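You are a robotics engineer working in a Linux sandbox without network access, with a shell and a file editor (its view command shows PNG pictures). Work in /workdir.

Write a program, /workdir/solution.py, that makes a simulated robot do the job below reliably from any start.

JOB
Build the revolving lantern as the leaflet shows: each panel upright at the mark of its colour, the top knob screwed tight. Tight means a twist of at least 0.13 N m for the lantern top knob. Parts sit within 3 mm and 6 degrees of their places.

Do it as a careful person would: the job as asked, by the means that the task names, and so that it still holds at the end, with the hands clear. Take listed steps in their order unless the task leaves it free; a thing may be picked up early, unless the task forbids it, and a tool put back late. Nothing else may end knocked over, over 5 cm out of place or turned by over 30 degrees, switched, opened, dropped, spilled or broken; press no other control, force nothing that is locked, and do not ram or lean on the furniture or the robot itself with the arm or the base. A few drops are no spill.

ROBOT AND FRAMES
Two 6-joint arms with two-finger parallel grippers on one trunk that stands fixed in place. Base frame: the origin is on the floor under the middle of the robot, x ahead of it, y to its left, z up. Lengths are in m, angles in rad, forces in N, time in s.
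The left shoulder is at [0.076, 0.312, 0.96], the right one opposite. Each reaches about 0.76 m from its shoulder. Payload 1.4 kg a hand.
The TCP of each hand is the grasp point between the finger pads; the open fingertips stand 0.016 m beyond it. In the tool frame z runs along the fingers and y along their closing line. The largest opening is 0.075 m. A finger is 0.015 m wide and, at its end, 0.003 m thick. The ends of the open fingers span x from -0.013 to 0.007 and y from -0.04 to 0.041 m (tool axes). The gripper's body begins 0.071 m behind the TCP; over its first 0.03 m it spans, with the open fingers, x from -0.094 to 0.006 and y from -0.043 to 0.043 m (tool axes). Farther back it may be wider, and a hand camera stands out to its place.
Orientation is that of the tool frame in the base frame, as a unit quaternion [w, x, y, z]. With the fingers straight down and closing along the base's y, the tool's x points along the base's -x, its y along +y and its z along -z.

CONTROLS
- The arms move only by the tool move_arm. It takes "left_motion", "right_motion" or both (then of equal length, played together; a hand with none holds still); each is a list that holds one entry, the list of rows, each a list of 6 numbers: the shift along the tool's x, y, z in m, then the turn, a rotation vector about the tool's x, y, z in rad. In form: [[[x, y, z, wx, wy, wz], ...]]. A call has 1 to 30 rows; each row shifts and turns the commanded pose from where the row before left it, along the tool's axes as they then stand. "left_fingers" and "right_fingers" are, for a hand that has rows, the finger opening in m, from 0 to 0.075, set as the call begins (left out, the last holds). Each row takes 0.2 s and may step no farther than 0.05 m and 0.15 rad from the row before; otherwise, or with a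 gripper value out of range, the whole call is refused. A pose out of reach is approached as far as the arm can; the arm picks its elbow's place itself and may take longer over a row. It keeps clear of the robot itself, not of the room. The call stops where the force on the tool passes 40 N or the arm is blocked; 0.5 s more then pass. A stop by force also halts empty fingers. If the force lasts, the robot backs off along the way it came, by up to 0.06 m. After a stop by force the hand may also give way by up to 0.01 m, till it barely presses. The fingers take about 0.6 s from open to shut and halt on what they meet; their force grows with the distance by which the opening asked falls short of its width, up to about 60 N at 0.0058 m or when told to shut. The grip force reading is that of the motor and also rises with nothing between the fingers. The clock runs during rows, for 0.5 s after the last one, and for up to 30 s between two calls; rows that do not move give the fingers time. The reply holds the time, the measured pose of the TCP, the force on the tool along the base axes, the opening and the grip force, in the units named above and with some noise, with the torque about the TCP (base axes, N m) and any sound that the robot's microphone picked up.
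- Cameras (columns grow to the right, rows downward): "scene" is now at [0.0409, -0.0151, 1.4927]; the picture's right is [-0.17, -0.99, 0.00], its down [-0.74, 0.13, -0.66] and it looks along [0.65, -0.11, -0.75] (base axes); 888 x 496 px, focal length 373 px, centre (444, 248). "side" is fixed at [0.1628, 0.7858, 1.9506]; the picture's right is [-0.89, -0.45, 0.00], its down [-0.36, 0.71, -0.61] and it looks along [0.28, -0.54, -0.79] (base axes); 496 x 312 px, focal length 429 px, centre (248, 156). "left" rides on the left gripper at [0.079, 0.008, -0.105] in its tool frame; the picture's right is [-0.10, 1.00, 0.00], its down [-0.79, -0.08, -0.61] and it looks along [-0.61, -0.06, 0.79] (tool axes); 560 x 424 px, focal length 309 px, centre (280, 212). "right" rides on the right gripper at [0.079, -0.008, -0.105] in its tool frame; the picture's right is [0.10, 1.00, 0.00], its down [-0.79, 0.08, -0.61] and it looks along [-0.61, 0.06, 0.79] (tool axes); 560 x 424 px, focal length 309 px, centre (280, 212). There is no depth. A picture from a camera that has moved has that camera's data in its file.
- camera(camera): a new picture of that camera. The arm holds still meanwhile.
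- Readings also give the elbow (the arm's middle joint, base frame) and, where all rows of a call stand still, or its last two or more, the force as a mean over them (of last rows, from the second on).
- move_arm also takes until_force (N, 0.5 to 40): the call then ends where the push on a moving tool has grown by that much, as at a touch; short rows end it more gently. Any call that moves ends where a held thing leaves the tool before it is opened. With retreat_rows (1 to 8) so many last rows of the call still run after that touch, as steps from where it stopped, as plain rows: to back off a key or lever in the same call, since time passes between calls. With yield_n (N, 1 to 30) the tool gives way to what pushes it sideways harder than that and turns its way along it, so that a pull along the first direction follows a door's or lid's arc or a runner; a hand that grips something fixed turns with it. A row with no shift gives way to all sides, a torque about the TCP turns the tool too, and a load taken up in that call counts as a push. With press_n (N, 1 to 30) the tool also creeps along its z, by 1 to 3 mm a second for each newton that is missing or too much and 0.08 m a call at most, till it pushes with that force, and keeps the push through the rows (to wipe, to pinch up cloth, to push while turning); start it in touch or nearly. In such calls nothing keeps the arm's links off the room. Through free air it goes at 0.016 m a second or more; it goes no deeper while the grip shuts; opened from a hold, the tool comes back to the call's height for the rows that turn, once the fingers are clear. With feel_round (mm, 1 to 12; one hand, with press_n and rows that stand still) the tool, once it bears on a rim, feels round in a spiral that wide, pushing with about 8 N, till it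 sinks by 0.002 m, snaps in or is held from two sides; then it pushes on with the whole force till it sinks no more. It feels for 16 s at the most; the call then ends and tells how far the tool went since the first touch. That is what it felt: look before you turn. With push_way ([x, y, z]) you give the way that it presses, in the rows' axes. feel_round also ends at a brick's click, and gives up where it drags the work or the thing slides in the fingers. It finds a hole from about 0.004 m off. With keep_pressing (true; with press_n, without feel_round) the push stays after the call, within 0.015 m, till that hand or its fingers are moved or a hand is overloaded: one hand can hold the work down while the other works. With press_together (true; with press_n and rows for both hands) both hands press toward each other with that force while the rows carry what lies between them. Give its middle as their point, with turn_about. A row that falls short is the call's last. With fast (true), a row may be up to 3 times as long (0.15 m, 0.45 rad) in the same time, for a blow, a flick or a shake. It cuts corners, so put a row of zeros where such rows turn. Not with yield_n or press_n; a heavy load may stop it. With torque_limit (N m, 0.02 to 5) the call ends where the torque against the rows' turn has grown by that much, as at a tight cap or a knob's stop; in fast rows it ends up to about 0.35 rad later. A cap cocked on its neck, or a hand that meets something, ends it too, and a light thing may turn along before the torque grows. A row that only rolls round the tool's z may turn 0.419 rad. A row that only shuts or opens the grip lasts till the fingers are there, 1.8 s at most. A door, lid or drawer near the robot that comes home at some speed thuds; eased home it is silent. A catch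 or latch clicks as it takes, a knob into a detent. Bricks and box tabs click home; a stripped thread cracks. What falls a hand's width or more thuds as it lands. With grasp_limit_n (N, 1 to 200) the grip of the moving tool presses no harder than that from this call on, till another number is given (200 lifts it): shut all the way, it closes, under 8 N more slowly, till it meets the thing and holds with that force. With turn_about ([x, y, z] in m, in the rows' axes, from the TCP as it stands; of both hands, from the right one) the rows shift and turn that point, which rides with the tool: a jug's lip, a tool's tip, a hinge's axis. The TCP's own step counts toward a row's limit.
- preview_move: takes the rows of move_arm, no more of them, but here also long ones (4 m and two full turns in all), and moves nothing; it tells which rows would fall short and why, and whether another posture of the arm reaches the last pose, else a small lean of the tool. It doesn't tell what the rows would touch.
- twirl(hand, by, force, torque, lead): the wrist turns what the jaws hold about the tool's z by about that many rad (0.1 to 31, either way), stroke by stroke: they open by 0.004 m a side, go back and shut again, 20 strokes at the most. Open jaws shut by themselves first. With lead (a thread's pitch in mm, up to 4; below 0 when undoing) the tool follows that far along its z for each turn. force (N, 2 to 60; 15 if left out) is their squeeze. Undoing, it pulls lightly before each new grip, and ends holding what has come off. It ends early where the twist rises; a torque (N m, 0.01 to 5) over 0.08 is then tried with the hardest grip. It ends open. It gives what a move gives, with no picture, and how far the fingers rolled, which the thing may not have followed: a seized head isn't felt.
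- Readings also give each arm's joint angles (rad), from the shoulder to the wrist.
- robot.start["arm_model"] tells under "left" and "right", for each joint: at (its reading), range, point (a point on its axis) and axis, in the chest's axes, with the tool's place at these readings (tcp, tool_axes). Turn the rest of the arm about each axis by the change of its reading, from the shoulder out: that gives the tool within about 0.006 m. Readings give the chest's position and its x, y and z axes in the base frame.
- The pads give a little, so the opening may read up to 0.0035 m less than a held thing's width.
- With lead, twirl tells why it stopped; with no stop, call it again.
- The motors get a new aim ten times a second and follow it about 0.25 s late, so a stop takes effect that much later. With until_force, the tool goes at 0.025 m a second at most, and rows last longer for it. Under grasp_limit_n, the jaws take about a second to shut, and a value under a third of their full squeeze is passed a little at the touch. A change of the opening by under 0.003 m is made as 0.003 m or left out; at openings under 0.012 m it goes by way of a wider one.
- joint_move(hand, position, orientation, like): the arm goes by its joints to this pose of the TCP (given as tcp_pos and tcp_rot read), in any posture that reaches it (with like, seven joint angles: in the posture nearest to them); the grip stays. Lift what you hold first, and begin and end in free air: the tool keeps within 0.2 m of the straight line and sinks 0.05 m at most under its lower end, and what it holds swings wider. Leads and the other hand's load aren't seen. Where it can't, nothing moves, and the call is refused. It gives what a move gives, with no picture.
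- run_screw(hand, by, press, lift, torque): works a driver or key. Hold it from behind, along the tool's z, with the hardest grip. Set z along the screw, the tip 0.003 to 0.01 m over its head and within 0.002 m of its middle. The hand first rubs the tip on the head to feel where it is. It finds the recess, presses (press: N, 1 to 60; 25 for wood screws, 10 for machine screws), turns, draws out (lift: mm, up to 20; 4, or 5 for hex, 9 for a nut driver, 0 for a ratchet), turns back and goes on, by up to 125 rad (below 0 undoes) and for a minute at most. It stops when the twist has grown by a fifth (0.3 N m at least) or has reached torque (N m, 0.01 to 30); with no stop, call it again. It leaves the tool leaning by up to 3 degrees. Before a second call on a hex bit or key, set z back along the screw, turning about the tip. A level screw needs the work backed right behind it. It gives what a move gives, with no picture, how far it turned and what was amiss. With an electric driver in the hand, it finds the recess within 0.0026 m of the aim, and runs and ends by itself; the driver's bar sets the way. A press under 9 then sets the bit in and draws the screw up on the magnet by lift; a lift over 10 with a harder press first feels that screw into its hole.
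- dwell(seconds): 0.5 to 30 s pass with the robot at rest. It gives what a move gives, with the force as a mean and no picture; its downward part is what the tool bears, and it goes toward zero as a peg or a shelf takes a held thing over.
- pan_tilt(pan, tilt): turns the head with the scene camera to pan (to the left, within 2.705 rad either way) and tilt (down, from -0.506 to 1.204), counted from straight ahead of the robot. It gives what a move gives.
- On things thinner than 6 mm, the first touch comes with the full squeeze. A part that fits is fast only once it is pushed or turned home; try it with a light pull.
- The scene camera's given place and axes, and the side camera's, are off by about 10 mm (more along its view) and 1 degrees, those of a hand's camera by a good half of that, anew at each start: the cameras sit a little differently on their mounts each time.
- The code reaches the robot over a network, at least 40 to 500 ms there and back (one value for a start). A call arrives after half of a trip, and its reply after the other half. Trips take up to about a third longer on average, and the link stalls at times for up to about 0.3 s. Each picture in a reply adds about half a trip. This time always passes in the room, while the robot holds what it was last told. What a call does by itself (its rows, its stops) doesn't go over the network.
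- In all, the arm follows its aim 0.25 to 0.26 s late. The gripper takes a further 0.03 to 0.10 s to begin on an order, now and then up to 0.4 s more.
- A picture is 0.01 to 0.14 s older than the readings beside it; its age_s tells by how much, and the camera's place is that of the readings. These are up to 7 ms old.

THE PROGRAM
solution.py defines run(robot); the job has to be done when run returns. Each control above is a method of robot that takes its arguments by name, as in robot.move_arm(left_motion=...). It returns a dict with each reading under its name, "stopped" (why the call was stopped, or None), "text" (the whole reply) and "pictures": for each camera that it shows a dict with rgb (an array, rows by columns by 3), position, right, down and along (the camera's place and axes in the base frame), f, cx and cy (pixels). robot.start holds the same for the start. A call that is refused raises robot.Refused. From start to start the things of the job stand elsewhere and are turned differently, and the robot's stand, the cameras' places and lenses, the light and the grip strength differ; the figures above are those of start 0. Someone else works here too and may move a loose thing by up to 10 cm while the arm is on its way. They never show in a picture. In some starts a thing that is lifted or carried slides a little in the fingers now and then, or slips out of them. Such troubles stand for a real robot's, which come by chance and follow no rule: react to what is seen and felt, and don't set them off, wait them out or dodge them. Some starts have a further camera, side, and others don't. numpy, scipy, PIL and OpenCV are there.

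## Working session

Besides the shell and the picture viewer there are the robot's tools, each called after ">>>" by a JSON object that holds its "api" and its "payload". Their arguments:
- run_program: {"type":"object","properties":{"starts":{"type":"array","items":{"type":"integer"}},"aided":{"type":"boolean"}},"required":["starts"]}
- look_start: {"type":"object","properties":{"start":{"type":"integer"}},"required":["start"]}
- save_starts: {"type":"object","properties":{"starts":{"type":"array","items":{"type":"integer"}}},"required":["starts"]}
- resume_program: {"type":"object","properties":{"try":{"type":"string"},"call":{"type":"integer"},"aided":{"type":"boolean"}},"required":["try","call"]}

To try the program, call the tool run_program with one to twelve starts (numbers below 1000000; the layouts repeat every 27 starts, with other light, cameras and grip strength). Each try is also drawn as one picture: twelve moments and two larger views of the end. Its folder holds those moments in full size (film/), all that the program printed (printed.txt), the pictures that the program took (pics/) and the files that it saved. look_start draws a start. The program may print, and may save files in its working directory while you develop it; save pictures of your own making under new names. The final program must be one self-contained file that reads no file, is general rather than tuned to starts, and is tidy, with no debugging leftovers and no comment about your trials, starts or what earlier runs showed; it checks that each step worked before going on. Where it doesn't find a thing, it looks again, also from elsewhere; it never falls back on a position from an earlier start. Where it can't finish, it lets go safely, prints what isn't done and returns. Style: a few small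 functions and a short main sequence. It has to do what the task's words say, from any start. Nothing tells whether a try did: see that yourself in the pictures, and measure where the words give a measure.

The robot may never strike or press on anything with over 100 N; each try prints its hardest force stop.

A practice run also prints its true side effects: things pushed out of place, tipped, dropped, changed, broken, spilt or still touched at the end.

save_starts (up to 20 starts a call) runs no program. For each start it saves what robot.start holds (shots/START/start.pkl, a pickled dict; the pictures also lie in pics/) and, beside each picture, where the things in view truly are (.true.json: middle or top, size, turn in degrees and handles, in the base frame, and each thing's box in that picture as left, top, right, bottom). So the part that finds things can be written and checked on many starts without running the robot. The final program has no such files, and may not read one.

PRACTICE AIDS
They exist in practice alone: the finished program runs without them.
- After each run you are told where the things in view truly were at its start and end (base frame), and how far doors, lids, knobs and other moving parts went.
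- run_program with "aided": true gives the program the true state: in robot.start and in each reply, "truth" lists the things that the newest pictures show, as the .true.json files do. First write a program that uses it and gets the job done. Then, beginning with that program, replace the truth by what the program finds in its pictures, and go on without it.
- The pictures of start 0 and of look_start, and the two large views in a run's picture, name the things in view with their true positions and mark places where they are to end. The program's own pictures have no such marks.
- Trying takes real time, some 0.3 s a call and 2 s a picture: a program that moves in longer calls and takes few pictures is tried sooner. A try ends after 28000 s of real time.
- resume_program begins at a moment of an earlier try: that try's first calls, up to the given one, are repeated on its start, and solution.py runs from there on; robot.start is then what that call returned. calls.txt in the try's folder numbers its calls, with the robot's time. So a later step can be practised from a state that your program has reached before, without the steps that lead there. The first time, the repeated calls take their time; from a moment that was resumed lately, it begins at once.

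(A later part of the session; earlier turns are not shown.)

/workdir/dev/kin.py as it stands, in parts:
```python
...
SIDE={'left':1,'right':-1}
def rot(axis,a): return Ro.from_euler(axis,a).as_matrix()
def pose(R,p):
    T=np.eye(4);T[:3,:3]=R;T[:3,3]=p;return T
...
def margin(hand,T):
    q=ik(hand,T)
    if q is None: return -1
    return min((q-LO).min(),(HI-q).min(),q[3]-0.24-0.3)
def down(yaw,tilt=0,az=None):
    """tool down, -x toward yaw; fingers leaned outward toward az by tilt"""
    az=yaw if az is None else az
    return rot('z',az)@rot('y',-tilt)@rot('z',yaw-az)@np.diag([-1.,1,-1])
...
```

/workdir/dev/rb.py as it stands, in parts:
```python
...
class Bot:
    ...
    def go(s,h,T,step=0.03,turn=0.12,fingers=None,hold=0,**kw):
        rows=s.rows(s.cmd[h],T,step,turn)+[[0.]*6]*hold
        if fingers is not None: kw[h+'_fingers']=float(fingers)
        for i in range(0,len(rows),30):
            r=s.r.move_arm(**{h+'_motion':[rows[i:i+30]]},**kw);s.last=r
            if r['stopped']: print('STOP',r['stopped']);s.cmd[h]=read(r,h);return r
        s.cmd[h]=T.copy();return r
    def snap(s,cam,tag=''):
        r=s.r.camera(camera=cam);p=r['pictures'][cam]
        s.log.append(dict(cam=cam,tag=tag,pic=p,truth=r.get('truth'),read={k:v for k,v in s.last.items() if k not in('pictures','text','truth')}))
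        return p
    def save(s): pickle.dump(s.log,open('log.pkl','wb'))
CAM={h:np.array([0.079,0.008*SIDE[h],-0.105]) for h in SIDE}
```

>>> {"api": "run_program", "payload": {"starts": [0], "aided": true}}

```text
start 0: the program ran to its end; ended at 104 s after 71 calls; force stops 0; side effects: none; picture: runs/004_start0/film.png
truly, at the start (base frame, m): lantern base middle [0.485, 0.062, 0.83], turned -62.0 degrees; battery tea light middle [0.353, -0.097, 0.755], turned 109.0 degrees; paper fish drum middle [0.589, -0.144, 0.774], turned -162.0 degrees; grooved post middle [0.438, 0.391, 0.824], turned -72.0 degrees; grooved post middle [0.453, 0.345, 0.824], turned -72.0 degrees; grooved post middle [0.468, 0.3, 0.824], turned -72.0 degrees; grooved post middle [0.482, 0.254, 0.824], turned -72.0 degrees; carp panel middle [0.553, -0.344, 0.805], turned -97.0 degrees; moon panel middle [0.404, -0.325, 0.805], turned -97.0 degrees; lotus panel middle [0.5, -0.337, 0.805], turned -97.0 degrees; boat panel middle [0.454, -0.331, 0.805], turned -97.0 degrees; lantern roof middle [0.71, 0.321, 0.752], turned -47.0 degrees; lantern top knob middle [0.448, -0.138, 0.753], turned -6.0 degrees; slotted block middle [0.477, -0.334, 0.753], turned -97.0 degrees; post block middle [0.46, 0.323, 0.752], turned -72.0 degrees
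truly, at the end (base frame, m): lantern base middle [0.485, 0.061, 0.83], turned -62.0 degrees; battery tea light middle [0.353, -0.097, 0.755], turned 109.0 degrees; paper fish drum middle [0.589, -0.144, 0.774], turned -162.0 degrees; grooved post middle [0.438, 0.391, 0.824], turned -72.0 degrees; grooved post middle [0.453, 0.345, 0.824], turned -72.0 degrees; grooved post middle [0.468, 0.3, 0.824], turned -72.0 degrees; grooved post middle [0.482, 0.254, 0.824], turned -72.0 degrees; carp panel middle [0.553, -0.344, 0.805], turned -97.0 degrees; moon panel middle [0.404, -0.325, 0.805], turned -97.0 degrees; lotus panel middle [0.5, -0.337, 0.805], turned -97.0 degrees; boat panel middle [0.454, -0.331, 0.805], turned -97.0 degrees; lantern roof middle [0.71, 0.321, 0.752], turned -47.0 degrees; lantern top knob middle [0.448, -0.138, 0.753], turned -6.0 degrees; slotted block middle [0.477, -0.334, 0.753], turned -97.0 degrees; post block middle [0.46, 0.323, 0.752], turned -72.0 degrees
dict_keys(['lantern base', 'battery tea light', 'paper fish drum', 'grooved post', 'carp panel', 'moon panel', 'lotus panel', 'boat panel', 'lantern roof', 'lantern top knob', 'slotted block', 'post block'])
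post 0 10 [-0.001  -0.001   0.0016]
post 0 30 [ 0.0008 -0.0004 -0.0011]
post 60 10 [ 0.     -0.0003  0.0006]
post -60 10 [-0.0003  0.0005 -0.0013]
roof 0 45 [-0.0027  0.0003  0.0024]
roof 50 45 [-0.0009 -0.0014 -0.0064]
roof 90 45 [-0.0006 -0.0021  0.002 ]
base 0 25 [-0.0009 -0.0015 -0.0022]
base 0 25 [ 0.0005 -0.0017 -0.0031]
base 60 25 [ 0.0003 -0.0011  0.0012]
base -60 25 [ 0.0005  0.     -0.0037]
knob 0 0 [-0.0026 -0.0005  0.0005]
knob 0 20 [-0.0009 -0.0001 -0.0026]
knob 60 0 [-0.0008 -0.0006  0.    ]
knob -60 0 [-0.0019  0.0005 -0.0017]
light 0 0 [ 0.      0.0005 -0.0034]
light 0 0 [-0.0003  0.0004  0.0002]
light 0 20 [-0.0006 -0.0005 -0.0029]
drum 0 20 [-0.0019  0.0019  0.0008]
drum 0 30 [-0.0036  0.0011 -0.0002]
drum 0 22 [-0.0013  0.0013  0.0012]
base 0 5 [-0.0028 -0.0003  0.0031]
base 0 15 [0.0147 0.0008 0.0273]
base 0 5 [-0.0003  0.0006  0.0016]
panel 0 0 [ 0.001  -0.0016  0.0002]
panel 90 10 [-0.0009 -0.0011 -0.0022]
panel -90 10 [-0.0006  0.0005 -0.003 ]
```

```bash
cd /workdir; cat > dev/sheet.py <<'E'
import sys,pickle,cv2,numpy as np
def sheet(ims,cols=3,out='/tmp/a.png',labels=None):
    h=max(i.shape[0] for i in ims);w=max(i.shape[1] for i in ims)
    W=np.zeros((h*((len(ims)+cols-1)//cols),w*cols,3),np.uint8)
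    for k,i in enumerate(ims):
        i=np.ascontiguousarray(i)
        if labels: i=i.copy();cv2.putText(i,str(labels[k]),(3,14),0,0.5,(255,255,0),1)
        W[k//cols*h:k//cols*h+i.shape[0],k%cols*w:k%cols*w+i.shape[1]]=i
    cv2.imwrite(out,W[...,::-1])
if __name__=='__main__':
    L=pickle.load(open(sys.argv[1]+'/log.pkl','rb'))
    idx=eval(sys.argv[2]);cols=int(sys.argv[3]) if len(sys.argv)>3 else 3
    sheet([L[i]['pic']['rgb'][::-1,::-1] if L[i]['cam'] in('left','right') else L[i]['pic']['rgb'] for i in idx],cols,sys.argv[4] if len(sys.argv)>4 else '/tmp/a.png',[f"{i} {L[i]['tag']}" for i in idx])
E
python3 dev/sheet.py runs/004_start0 "range(0,12)" 3 /tmp/a.png;python3 dev/sheet.py runs/004_start0 "[12,13,14,16,17,19,20,21,22,24,25,26]" 3 /tmp/b.png
```

```text
(no output)
```

View /tmp/a.png

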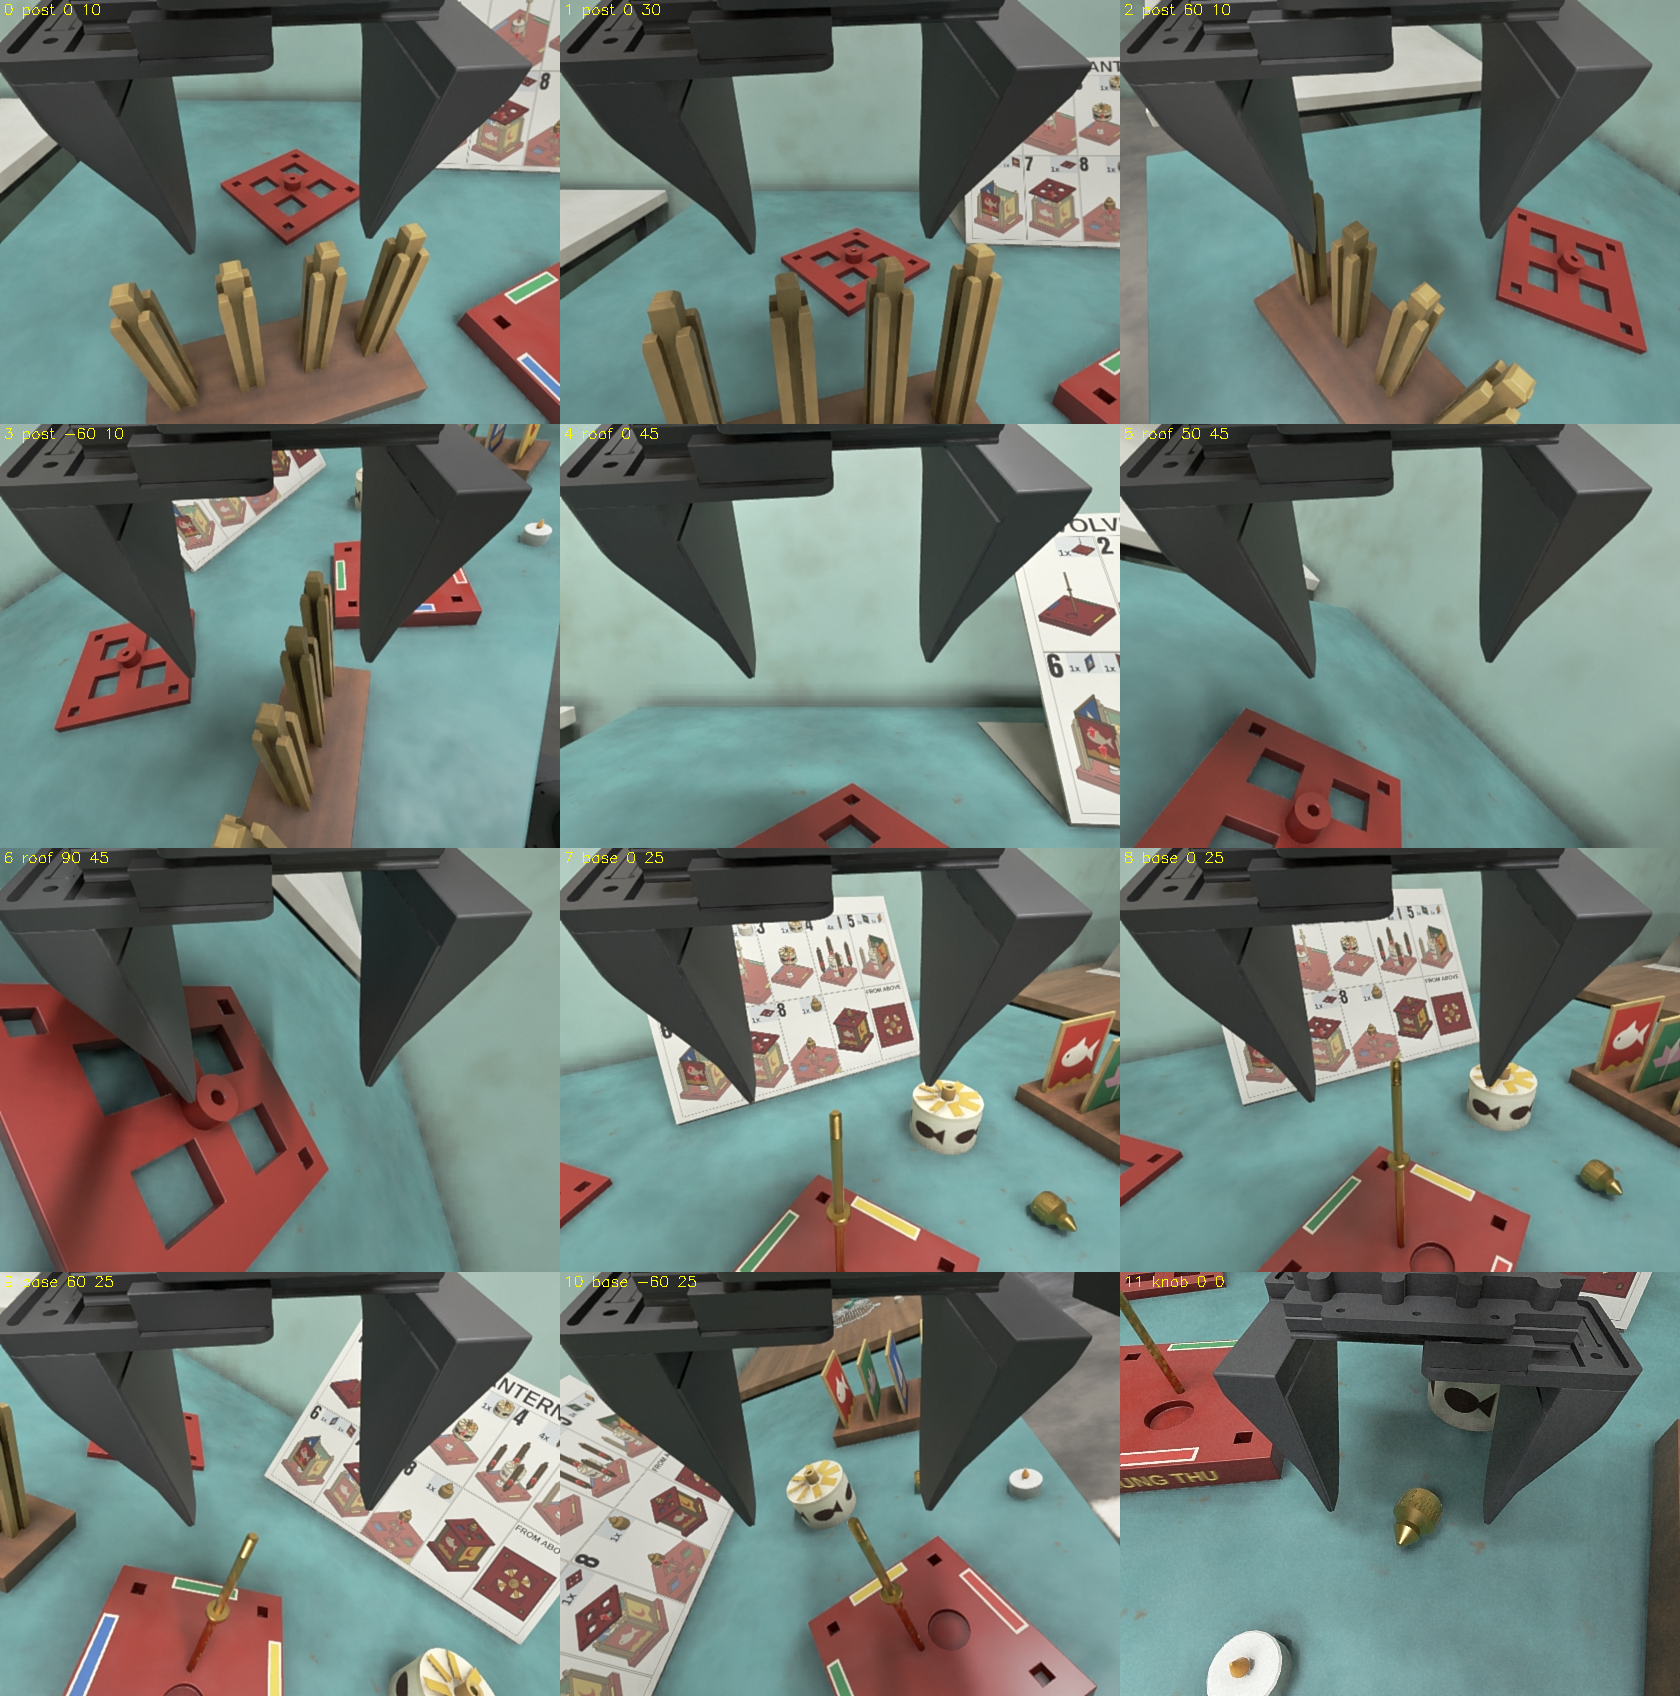

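View /tmp/b.png

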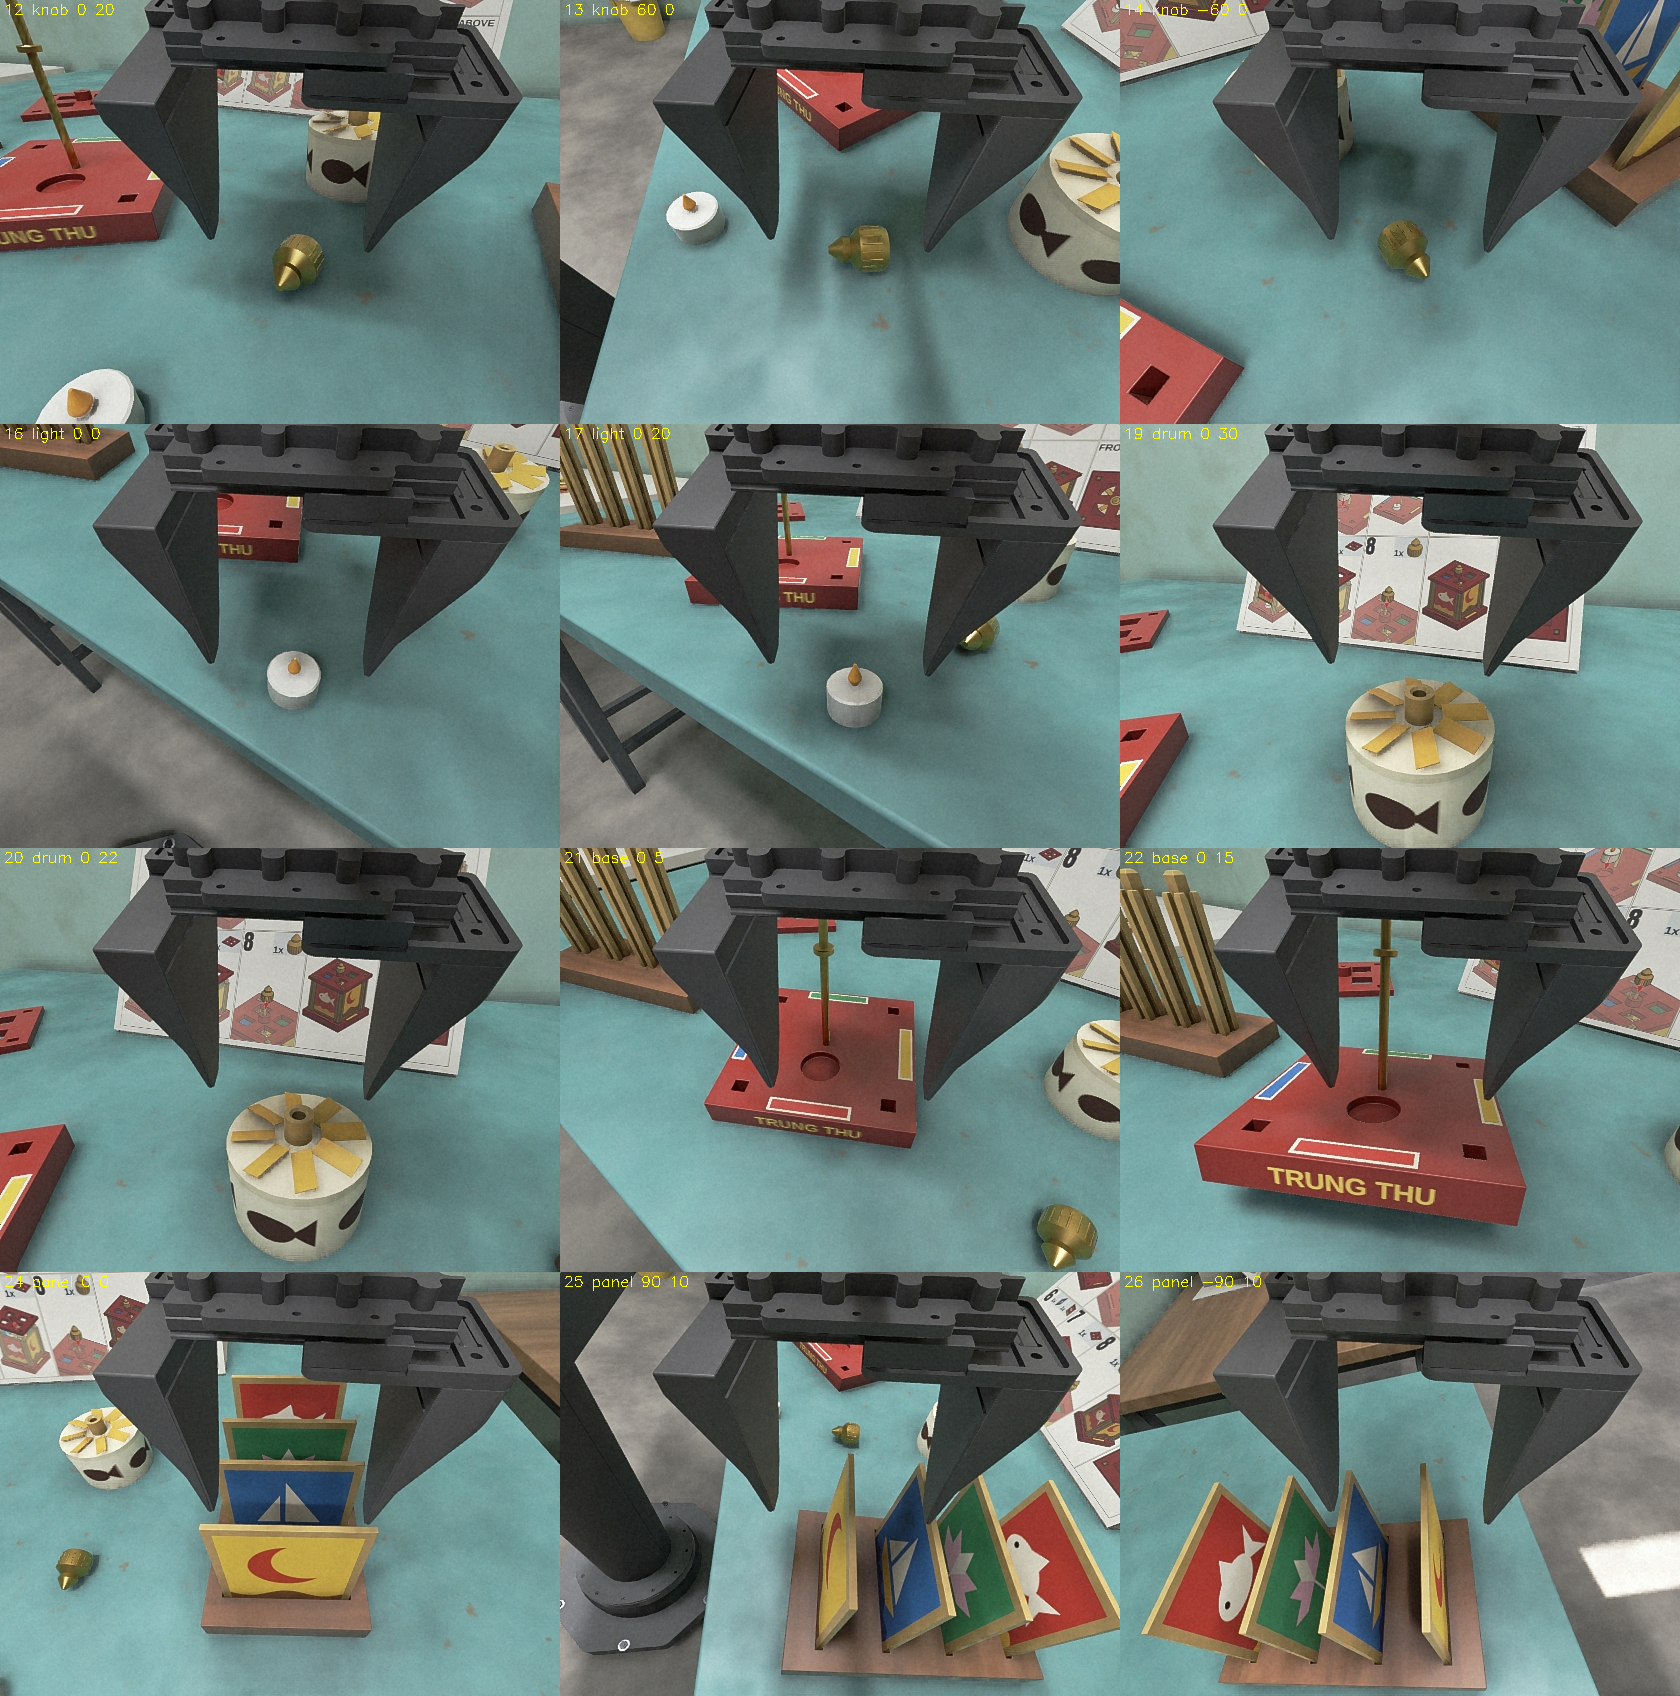

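```bash
cd /workdir; cat > dev/zoom.py <<'E'
import sys,pickle,cv2,numpy as np
from sheet import sheet
def crop(im,box,S=560,flip=True):
    if flip: im=im[::-1,::-1]
    x,y,w=box;c=np.ascontiguousarray(im[max(y,0):y+w,max(x,0):x+w])
    return cv2.resize(c,None,fx=S/w,fy=S/w,interpolation=cv2.INTER_CUBIC)
if __name__=='__main__':
    L=pickle.load(open(sys.argv[1]+'/log.pkl','rb'))
    sp=eval(sys.argv[2])
    sheet([crop(L[i]['pic']['rgb'],b,flip=L[i]['cam'] in('left','right')) for i,*b in sp],3,'/tmp/a.png',[str(s) for s in sp])
E
python3 dev/zoom.py runs/004_start0 "[(1,290,240,112),(2,260,270,112),(3,215,265,112),(7,220,250,140),(13,250,200,100),(20,220,230,160),(6,160,190,112),(17,240,220,100),(26,270,330,94)]"
```

```text
(no output)
```

View /tmp/a.png

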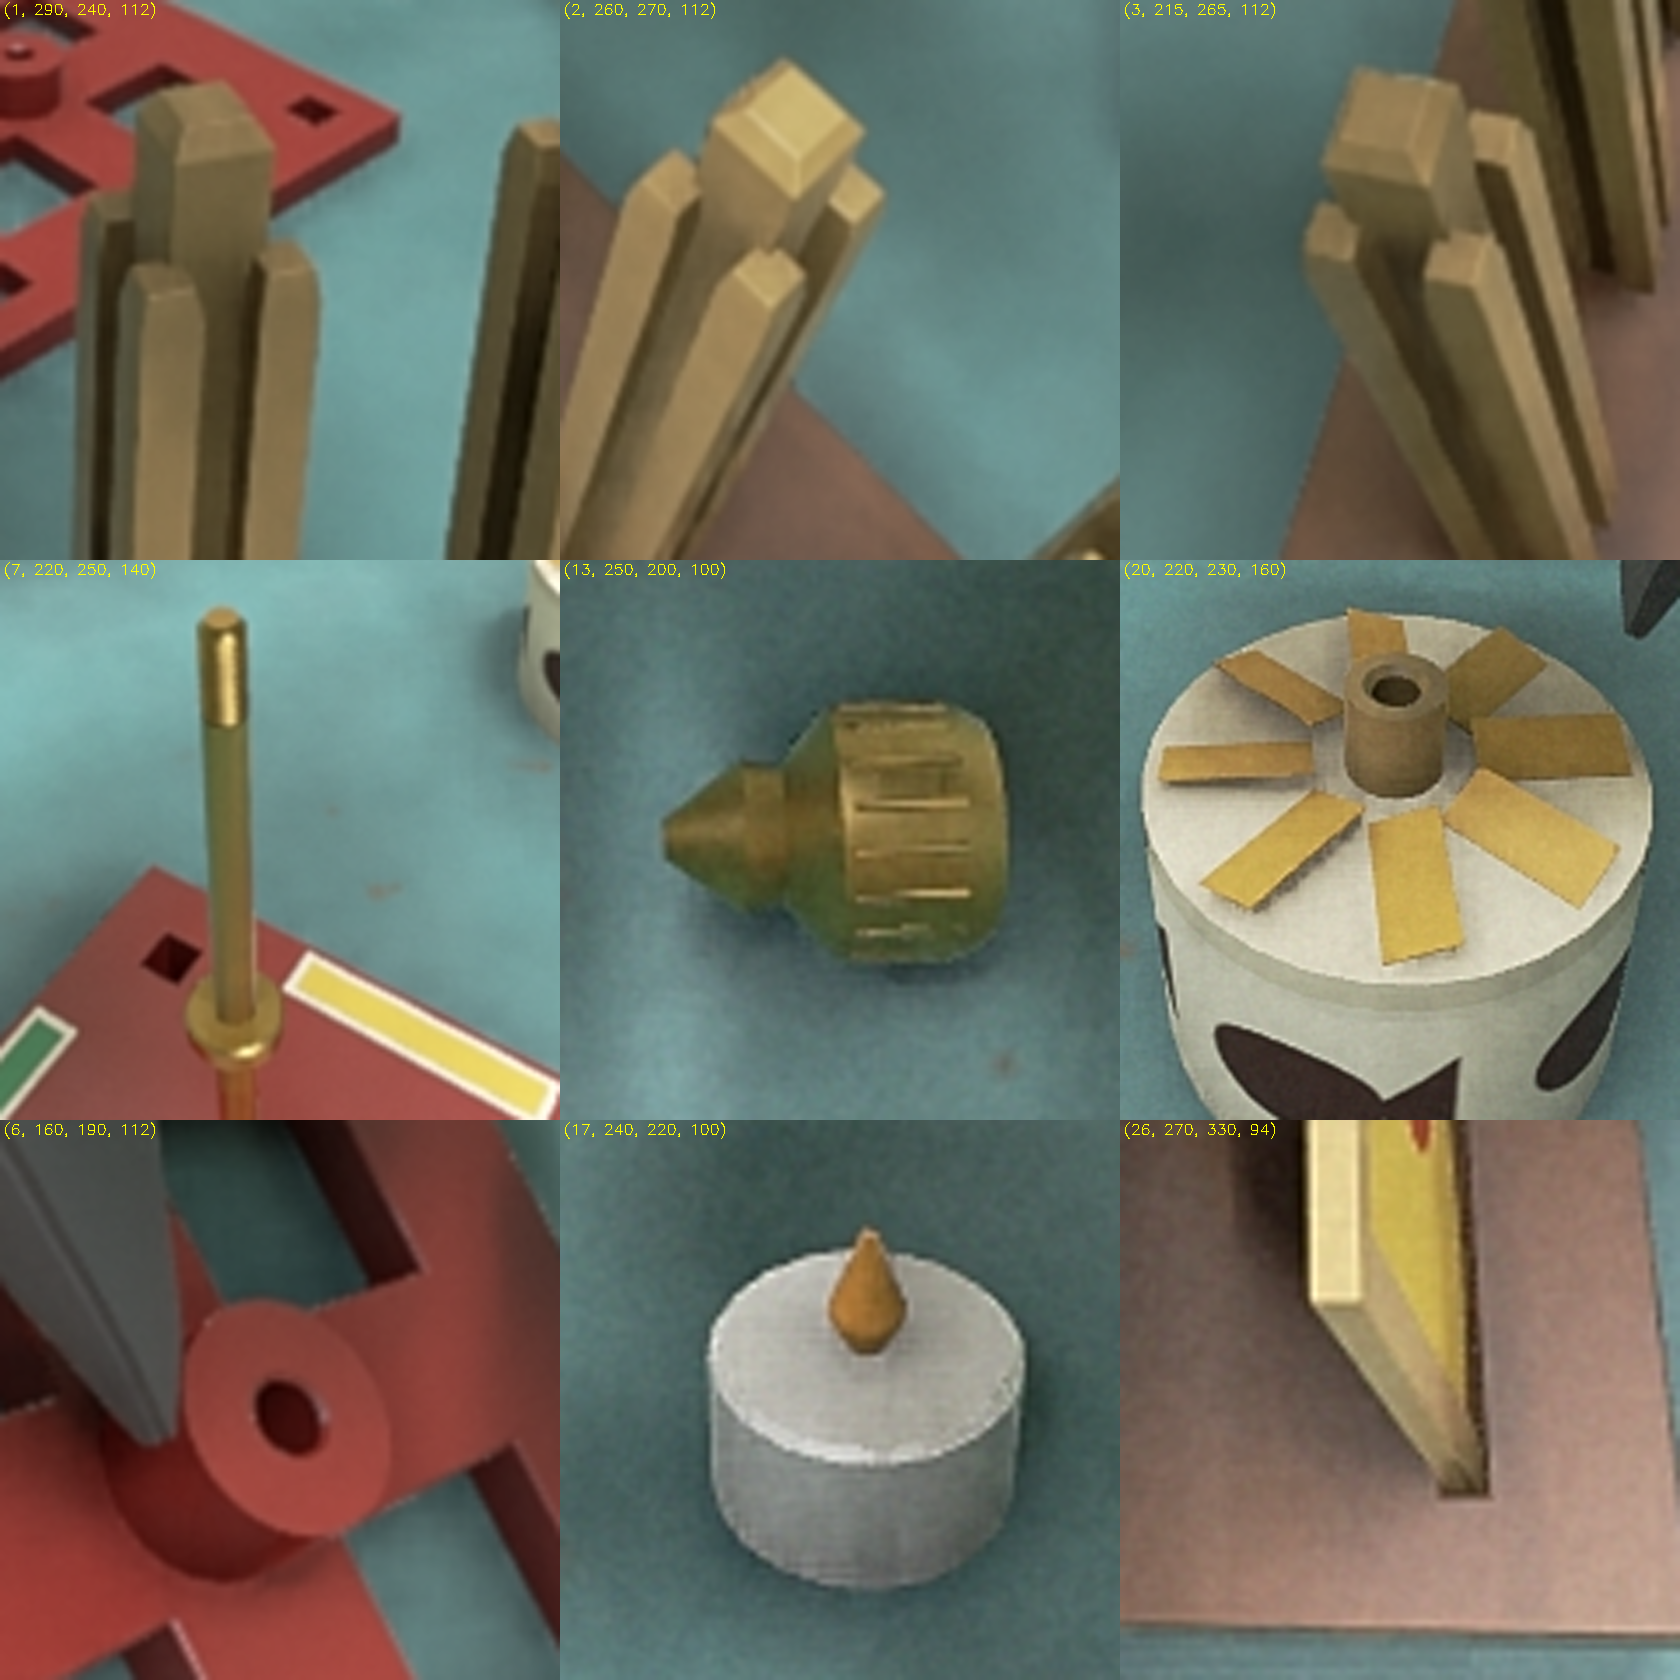

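```bash
cd /workdir; cat > /tmp/m.py <<'E'
import sys;sys.path.insert(0,'dev')
import pickle,cv2,numpy as np
from kin import *
from sheet import sheet
np.set_printoptions(precision=4,suppress=True,linewidth=170)
L=pickle.load(open('runs/004_start0/log.pkl','rb'))
p=L[21]['pic'];print({k:v for k,v in p.items() if k!='rgb'})
def grid(im,box,S=4):
    x,y,w,h=box;c=cv2.resize(np.ascontiguousarray(im[y:y+h,x:x+w]),None,fx=S,fy=S,interpolation=cv2.INTER_CUBIC)
    for gx in range((x+19)//20*20,x+w,20): cv2.line(c,((gx-x)*S,0),((gx-x)*S,12),(255,255,0));cv2.putText(c,str(gx),((gx-x)*S-12,24),0,0.4,(255,255,0))
    for gy in range((y+19)//20*20,y+h,20): cv2.line(c,(0,(gy-y)*S),(12,(gy-y)*S),(255,255,0));cv2.putText(c,str(gy),(14,(gy-y)*S+4),0,0.4,(255,255,0))
    return c
# rectify onto the plane z with the camera as read
def rect(p,c,yaw,z,half=0.1,S=4000):
    n=int(2*half*S);u,v=np.meshgrid((np.arange(n)+.5)/S-half,half-(np.arange(n)+.5)/S)
    X=np.stack([u,v,0*u],-1)@rot('z',yaw).T+[c[0],c[1],z]-p['position']
    d=X@p['along']
    return cv2.remap(p['rgb'],(X@p['right']/d*p['f']+p['cx']-.5).astype('f4'),(X@p['down']/d*p['f']+p['cy']-.5).astype('f4'),cv2.INTER_CUBIC)
ims=[rect(L[i]['pic'],(0.485,0.062),np.radians(-62),0.76) for i in (21,10)]+[rect(L[i]['pic'],(0.71,0.321),np.radians(-47),0.748) for i in (2,6)]
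sheet(ims,2)
E
python3 /tmp/m.py
```

```text
{'position': array([ 0.3559, -0.0696,  0.9391]), 'right': array([-0.6953,  0.7186, -0.0159]), 'down': array([0.5145, 0.5131, 0.6871]), 'along': array([ 0.5019,  0.4695, -0.7264]), 'f': 309.2, 'cx': 280.0, 'cy': 212.0, 'age_s': 0.038}
```

View /tmp/a.png

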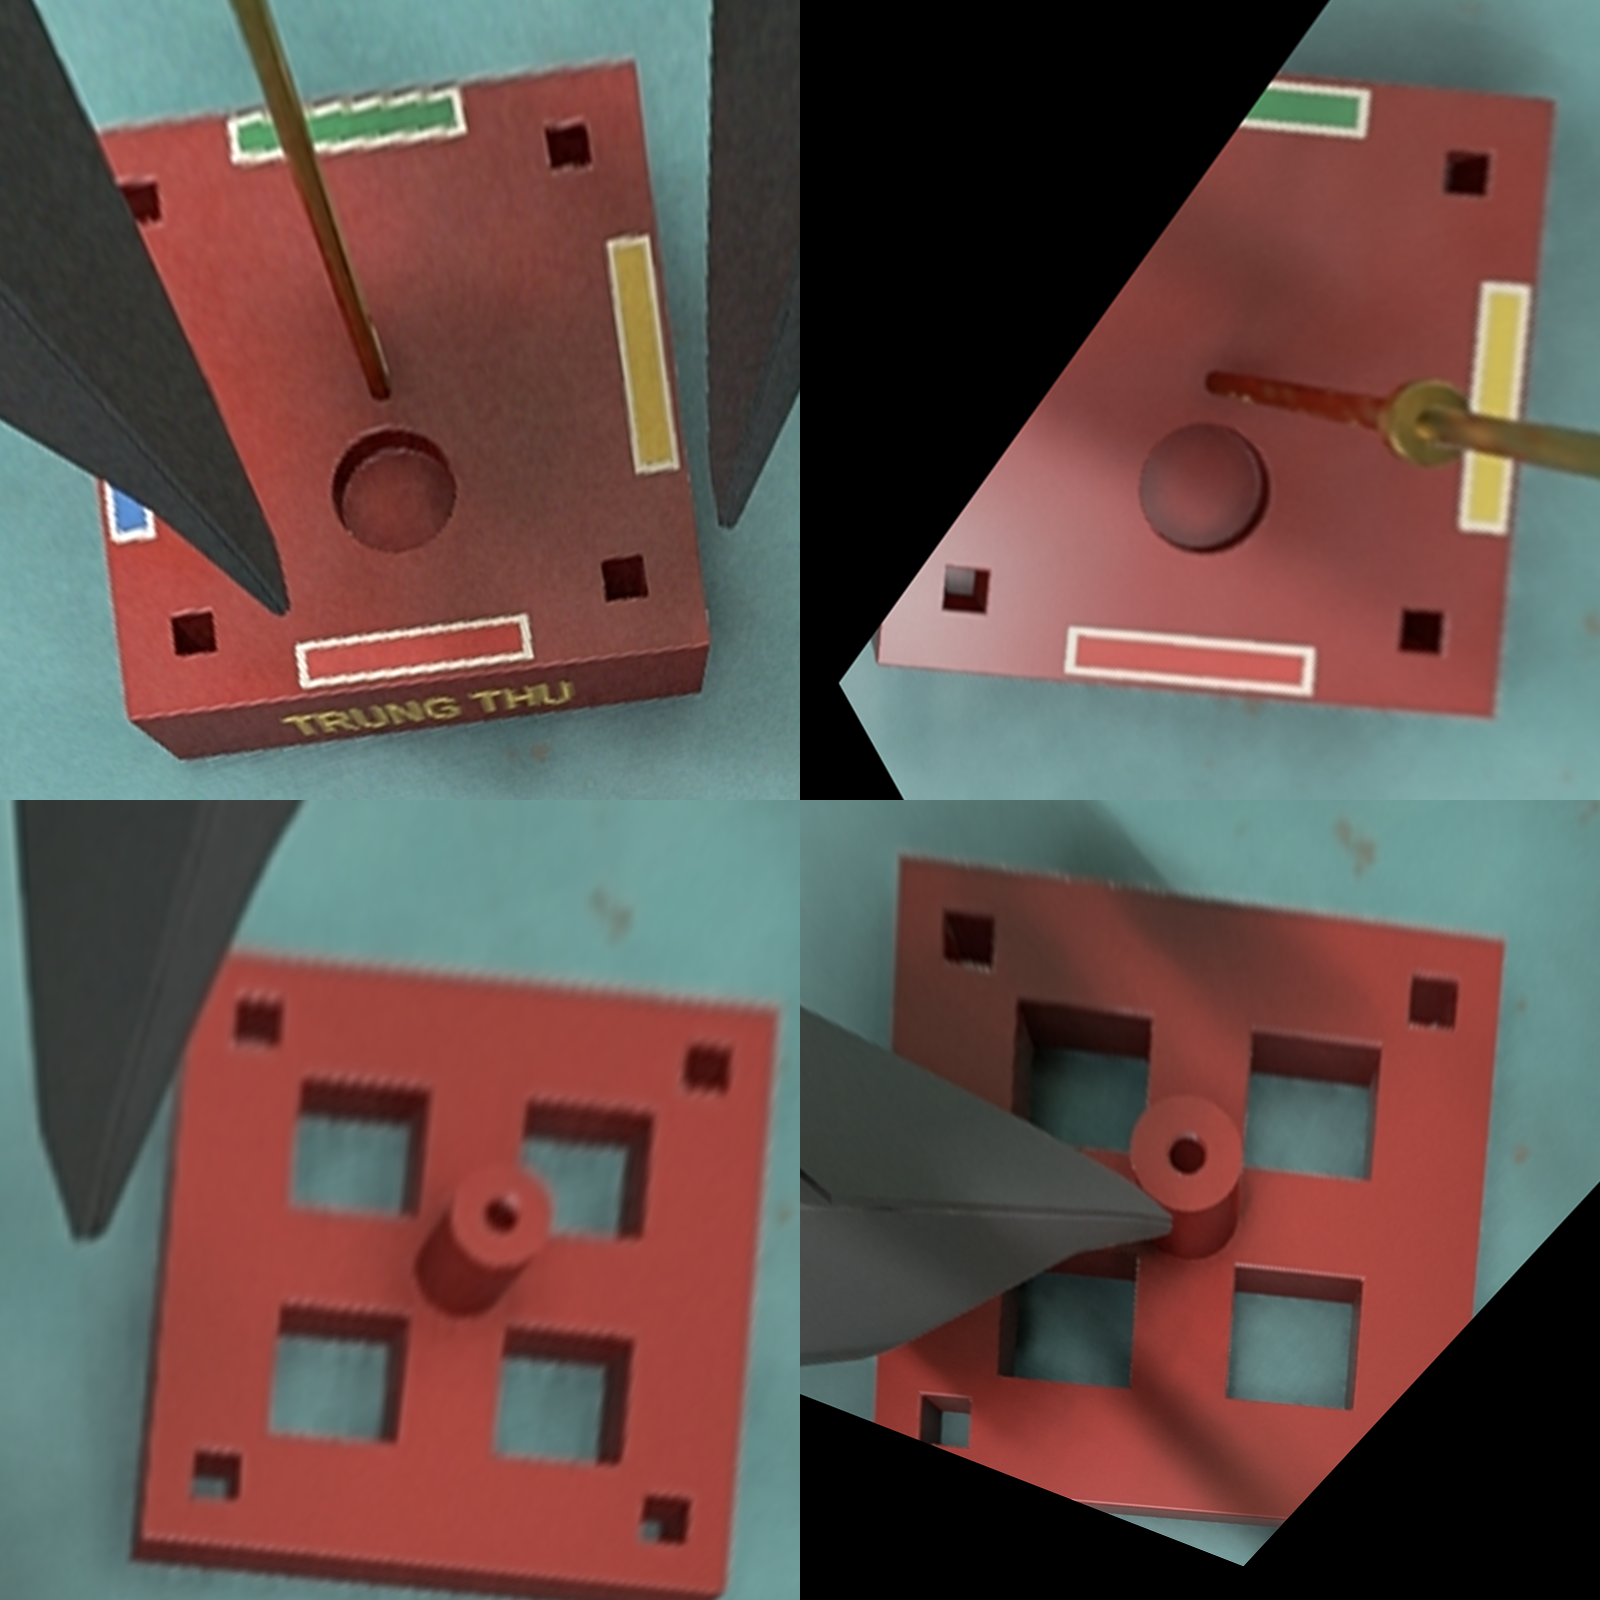

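```bash
cd /workdir; cat > solution.py <<'E'
import sys;sys.path.insert(0,'/workdir/dev')
from rb import *
import time
def run(robot):
    b=Bot(robot);d=np.radians;t0=time.time()
    rng=np.random.default_rng(1)
    for h in SIDE:
        T=b.cmd[h].copy();T[2,3]=1.0;b.go(h,T)
        b.go(h,pose(down(0,0),[0.27,0.42*SIDE[h],1.0]))
    b.snap('scene')
    for h in SIDE:
        b.go(h,pose(down(0,0),[0.33,0.45*SIDE[h],1.0]))
        for w in (0.075,0.05,0.025,0.0,0.075):
            b.go(h,b.cmd[h],fingers=w,hold=3);b.snap(h,f'w{w}')
            print(h,w,b.last[h+'_gripper_width'],b.last[h+'_finger_force'])
    print('t',time.time()-t0)
    # left hand seen by right camera
    b.go('right',pose(down(d(80),d(35),d(70)),[0.33,-0.08,1.04]),hold=1)
    for yaw in (-130,-85,-40,0,45):
        b.go('left',pose(down(d(yaw),0),[0.33,0.2,0.98]),hold=1,fingers=0.04);b.snap('right',f'hand {yaw}');b.snap('scene',f'hand {yaw}')
    for h in SIDE: b.go(h,pose(down(0,0),[0.27,0.42*SIDE[h],1.0]),fingers=0.075)
    p,_=b.T('lantern base');p[2]=0.76
    for h in SIDE:
        n=0
        while n<14:
            az=np.arctan2(p[1]-0.3*SIDE[h],p[0]-0.06)
            R=down(az+d(rng.uniform(-100,100)),d(rng.uniform(-5,35)),az+d(rng.uniform(-60,60)))
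            ray=R@np.array([-0.3,0,0.95]);c=p-ray*rng.uniform(0.29,0.36)
            T=pose(R,c-R@CAM[h])
            if T[2,3]<0.955 or margin(h,T)<0.03: continue
            b.go(h,T,hold=1);b.snap(h,'kin');n+=1
        b.go(h,pose(down(0,0),[0.27,0.42*SIDE[h],1.0]))
    print('t',time.time()-t0)
    b.save()
E
```

```text
(no output)
```

>>> {"api": "run_program", "payload": {"starts": [1,8], "aided": true}}

```text
start 1: the program ran to its end; ended at 144 s after 103 calls; force stops 0; side effects: none; picture: runs/005_start1/film.png
truly, at the start (base frame, m): lantern base middle [0.468, -0.008, 0.83], turned 56.0 degrees; battery tea light middle [0.503, 0.154, 0.755], turned 111.0 degrees; paper fish drum middle [0.627, 0.173, 0.774], turned -176.0 degrees; grooved post middle [0.367, 0.374, 0.824], turned -93.0 degrees; grooved post middle [0.365, 0.326, 0.824], turned -93.0 degrees; grooved post middle [0.362, 0.278, 0.824], turned -93.0 degrees; grooved post middle [0.359, 0.23, 0.824], turned -93.0 degrees; carp panel middle [0.514, -0.213, 0.805], turned -65.0 degrees; moon panel middle [0.378, -0.276, 0.805], turned -65.0 degrees; lotus panel middle [0.465, -0.236, 0.805], turned -65.0 degrees; boat panel middle [0.423, -0.255, 0.805], turned -65.0 degrees; lantern roof middle [0.588, 0.348, 0.752], turned 159.0 degrees; lantern top knob middle [0.617, -0.029, 0.753], turned -25.0 degrees; slotted block middle [0.444, -0.246, 0.753], turned -65.0 degrees; post block middle [0.363, 0.302, 0.752], turned -93.0 degrees
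truly, at the end (base frame, m): lantern base middle [0.468, -0.008, 0.83], turned 56.0 degrees; battery tea light middle [0.503, 0.154, 0.755], turned 111.0 degrees; paper fish drum middle [0.627, 0.173, 0.774], turned -176.0 degrees; grooved post middle [0.367, 0.374, 0.824], turned -93.0 degrees; grooved post middle [0.365, 0.326, 0.824], turned -93.0 degrees; grooved post middle [0.362, 0.278, 0.824], turned -93.0 degrees; grooved post middle [0.359, 0.23, 0.824], turned -93.0 degrees; carp panel middle [0.514, -0.213, 0.805], turned -65.0 degrees; moon panel middle [0.378, -0.276, 0.805], turned -65.0 degrees; lotus panel middle [0.465, -0.236, 0.805], turned -65.0 degrees; boat panel middle [0.423, -0.255, 0.805], turned -65.0 degrees; lantern roof middle [0.588, 0.348, 0.752], turned 159.0 degrees; lantern top knob middle [0.617, -0.029, 0.753], turned -25.0 degrees; post block middle [0.363, 0.302, 0.752], turned -93.0 degrees; slotted block middle [0.444, -0.246, 0.753], turned -65.0 degrees
left 0.075 0.0749 0.2
left 0.05 0.0502 0.2
left 0.025 0.0251 0.0
left 0.0 0.0 44.5
left 0.075 0.0749 0.1
right 0.075 0.0749 0.0
right 0.05 0.0502 0.1
right 0.025 0.0251 0.0
right 0.0 0.0 44.4
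right 0.075 0.0749 0.0
t 35.72274684906006
t 190.9124813079834

start 8: the program ran to its end; ended at 133 s after 103 calls; force stops 0; side effects: none; picture: runs/005_start8/film.png
truly, at the start (base frame, m): lantern base middle [0.468, 0.061, 0.83], turned 98.0 degrees; battery tea light middle [0.613, 0.155, 0.755], turned 71.0 degrees; paper fish drum middle [0.617, -0.139, 0.774], turned -108.0 degrees; grooved post middle [0.425, 0.516, 0.824], turned -92.0 degrees; grooved post middle [0.424, 0.468, 0.824], turned -92.0 degrees; grooved post middle [0.422, 0.42, 0.824], turned -92.0 degrees; grooved post middle [0.421, 0.372, 0.824], turned -92.0 degrees; carp panel middle [0.52, -0.263, 0.805], turned -91.0 degrees; moon panel middle [0.37, -0.259, 0.805], turned -91.0 degrees; lotus panel middle [0.466, -0.261, 0.805], turned -91.0 degrees; boat panel middle [0.42, -0.26, 0.805], turned -91.0 degrees; lantern roof middle [0.59, 0.3, 0.752], turned 159.0 degrees; lantern top knob middle [0.462, -0.151, 0.753], turned -94.0 degrees; slotted block middle [0.443, -0.261, 0.753], turned -91.0 degrees; post block middle [0.423, 0.444, 0.752], turned -92.0 degrees
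truly, at the end (base frame, m): lantern base middle [0.468, 0.061, 0.83], turned 98.0 degrees; battery tea light middle [0.613, 0.155, 0.755], turned 71.0 degrees; paper fish drum middle [0.617, -0.139, 0.774], turned -108.0 degrees; grooved post middle [0.425, 0.516, 0.824], turned -92.0 degrees; grooved post middle [0.424, 0.468, 0.824], turned -92.0 degrees; grooved post middle [0.422, 0.42, 0.824], turned -92.0 degrees; grooved post middle [0.421, 0.372, 0.824], turned -92.0 degrees; carp panel middle [0.52, -0.263, 0.805], turned -91.0 degrees; moon panel middle [0.37, -0.259, 0.805], turned -91.0 degrees; lotus panel middle [0.466, -0.261, 0.805], turned -91.0 degrees; boat panel middle [0.42, -0.26, 0.805], turned -91.0 degrees; lantern roof middle [0.59, 0.3, 0.752], turned 159.0 degrees; lantern top knob middle [0.462, -0.151, 0.753], turned -94.0 degrees; post block middle [0.423, 0.444, 0.752], turned -92.0 degrees; slotted block middle [0.443, -0.261, 0.753], turned -91.0 degrees
left 0.075 0.0749 0.0
left 0.05 0.0502 0.1
left 0.025 0.0251 0.1
left 0.0 0.0 44.8
left 0.075 0.0749 0.1
right 0.075 0.0749 0.1
right 0.05 0.0502 0.1
right 0.025 0.0251 0.2
right 0.0 0.0 44.6
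right 0.075 0.0749 0.0
t 32.31782341003418
t 174.3396577835083
```

```bash
cd /workdir; ls runs; python3 dev/sheet.py runs/005_start1 "[1,4,6,9,11,13,15,17,19,21,22,23]" 3 /tmp/a.png
```

```text
003_start0
004_start0
005_start1
005_start8
```

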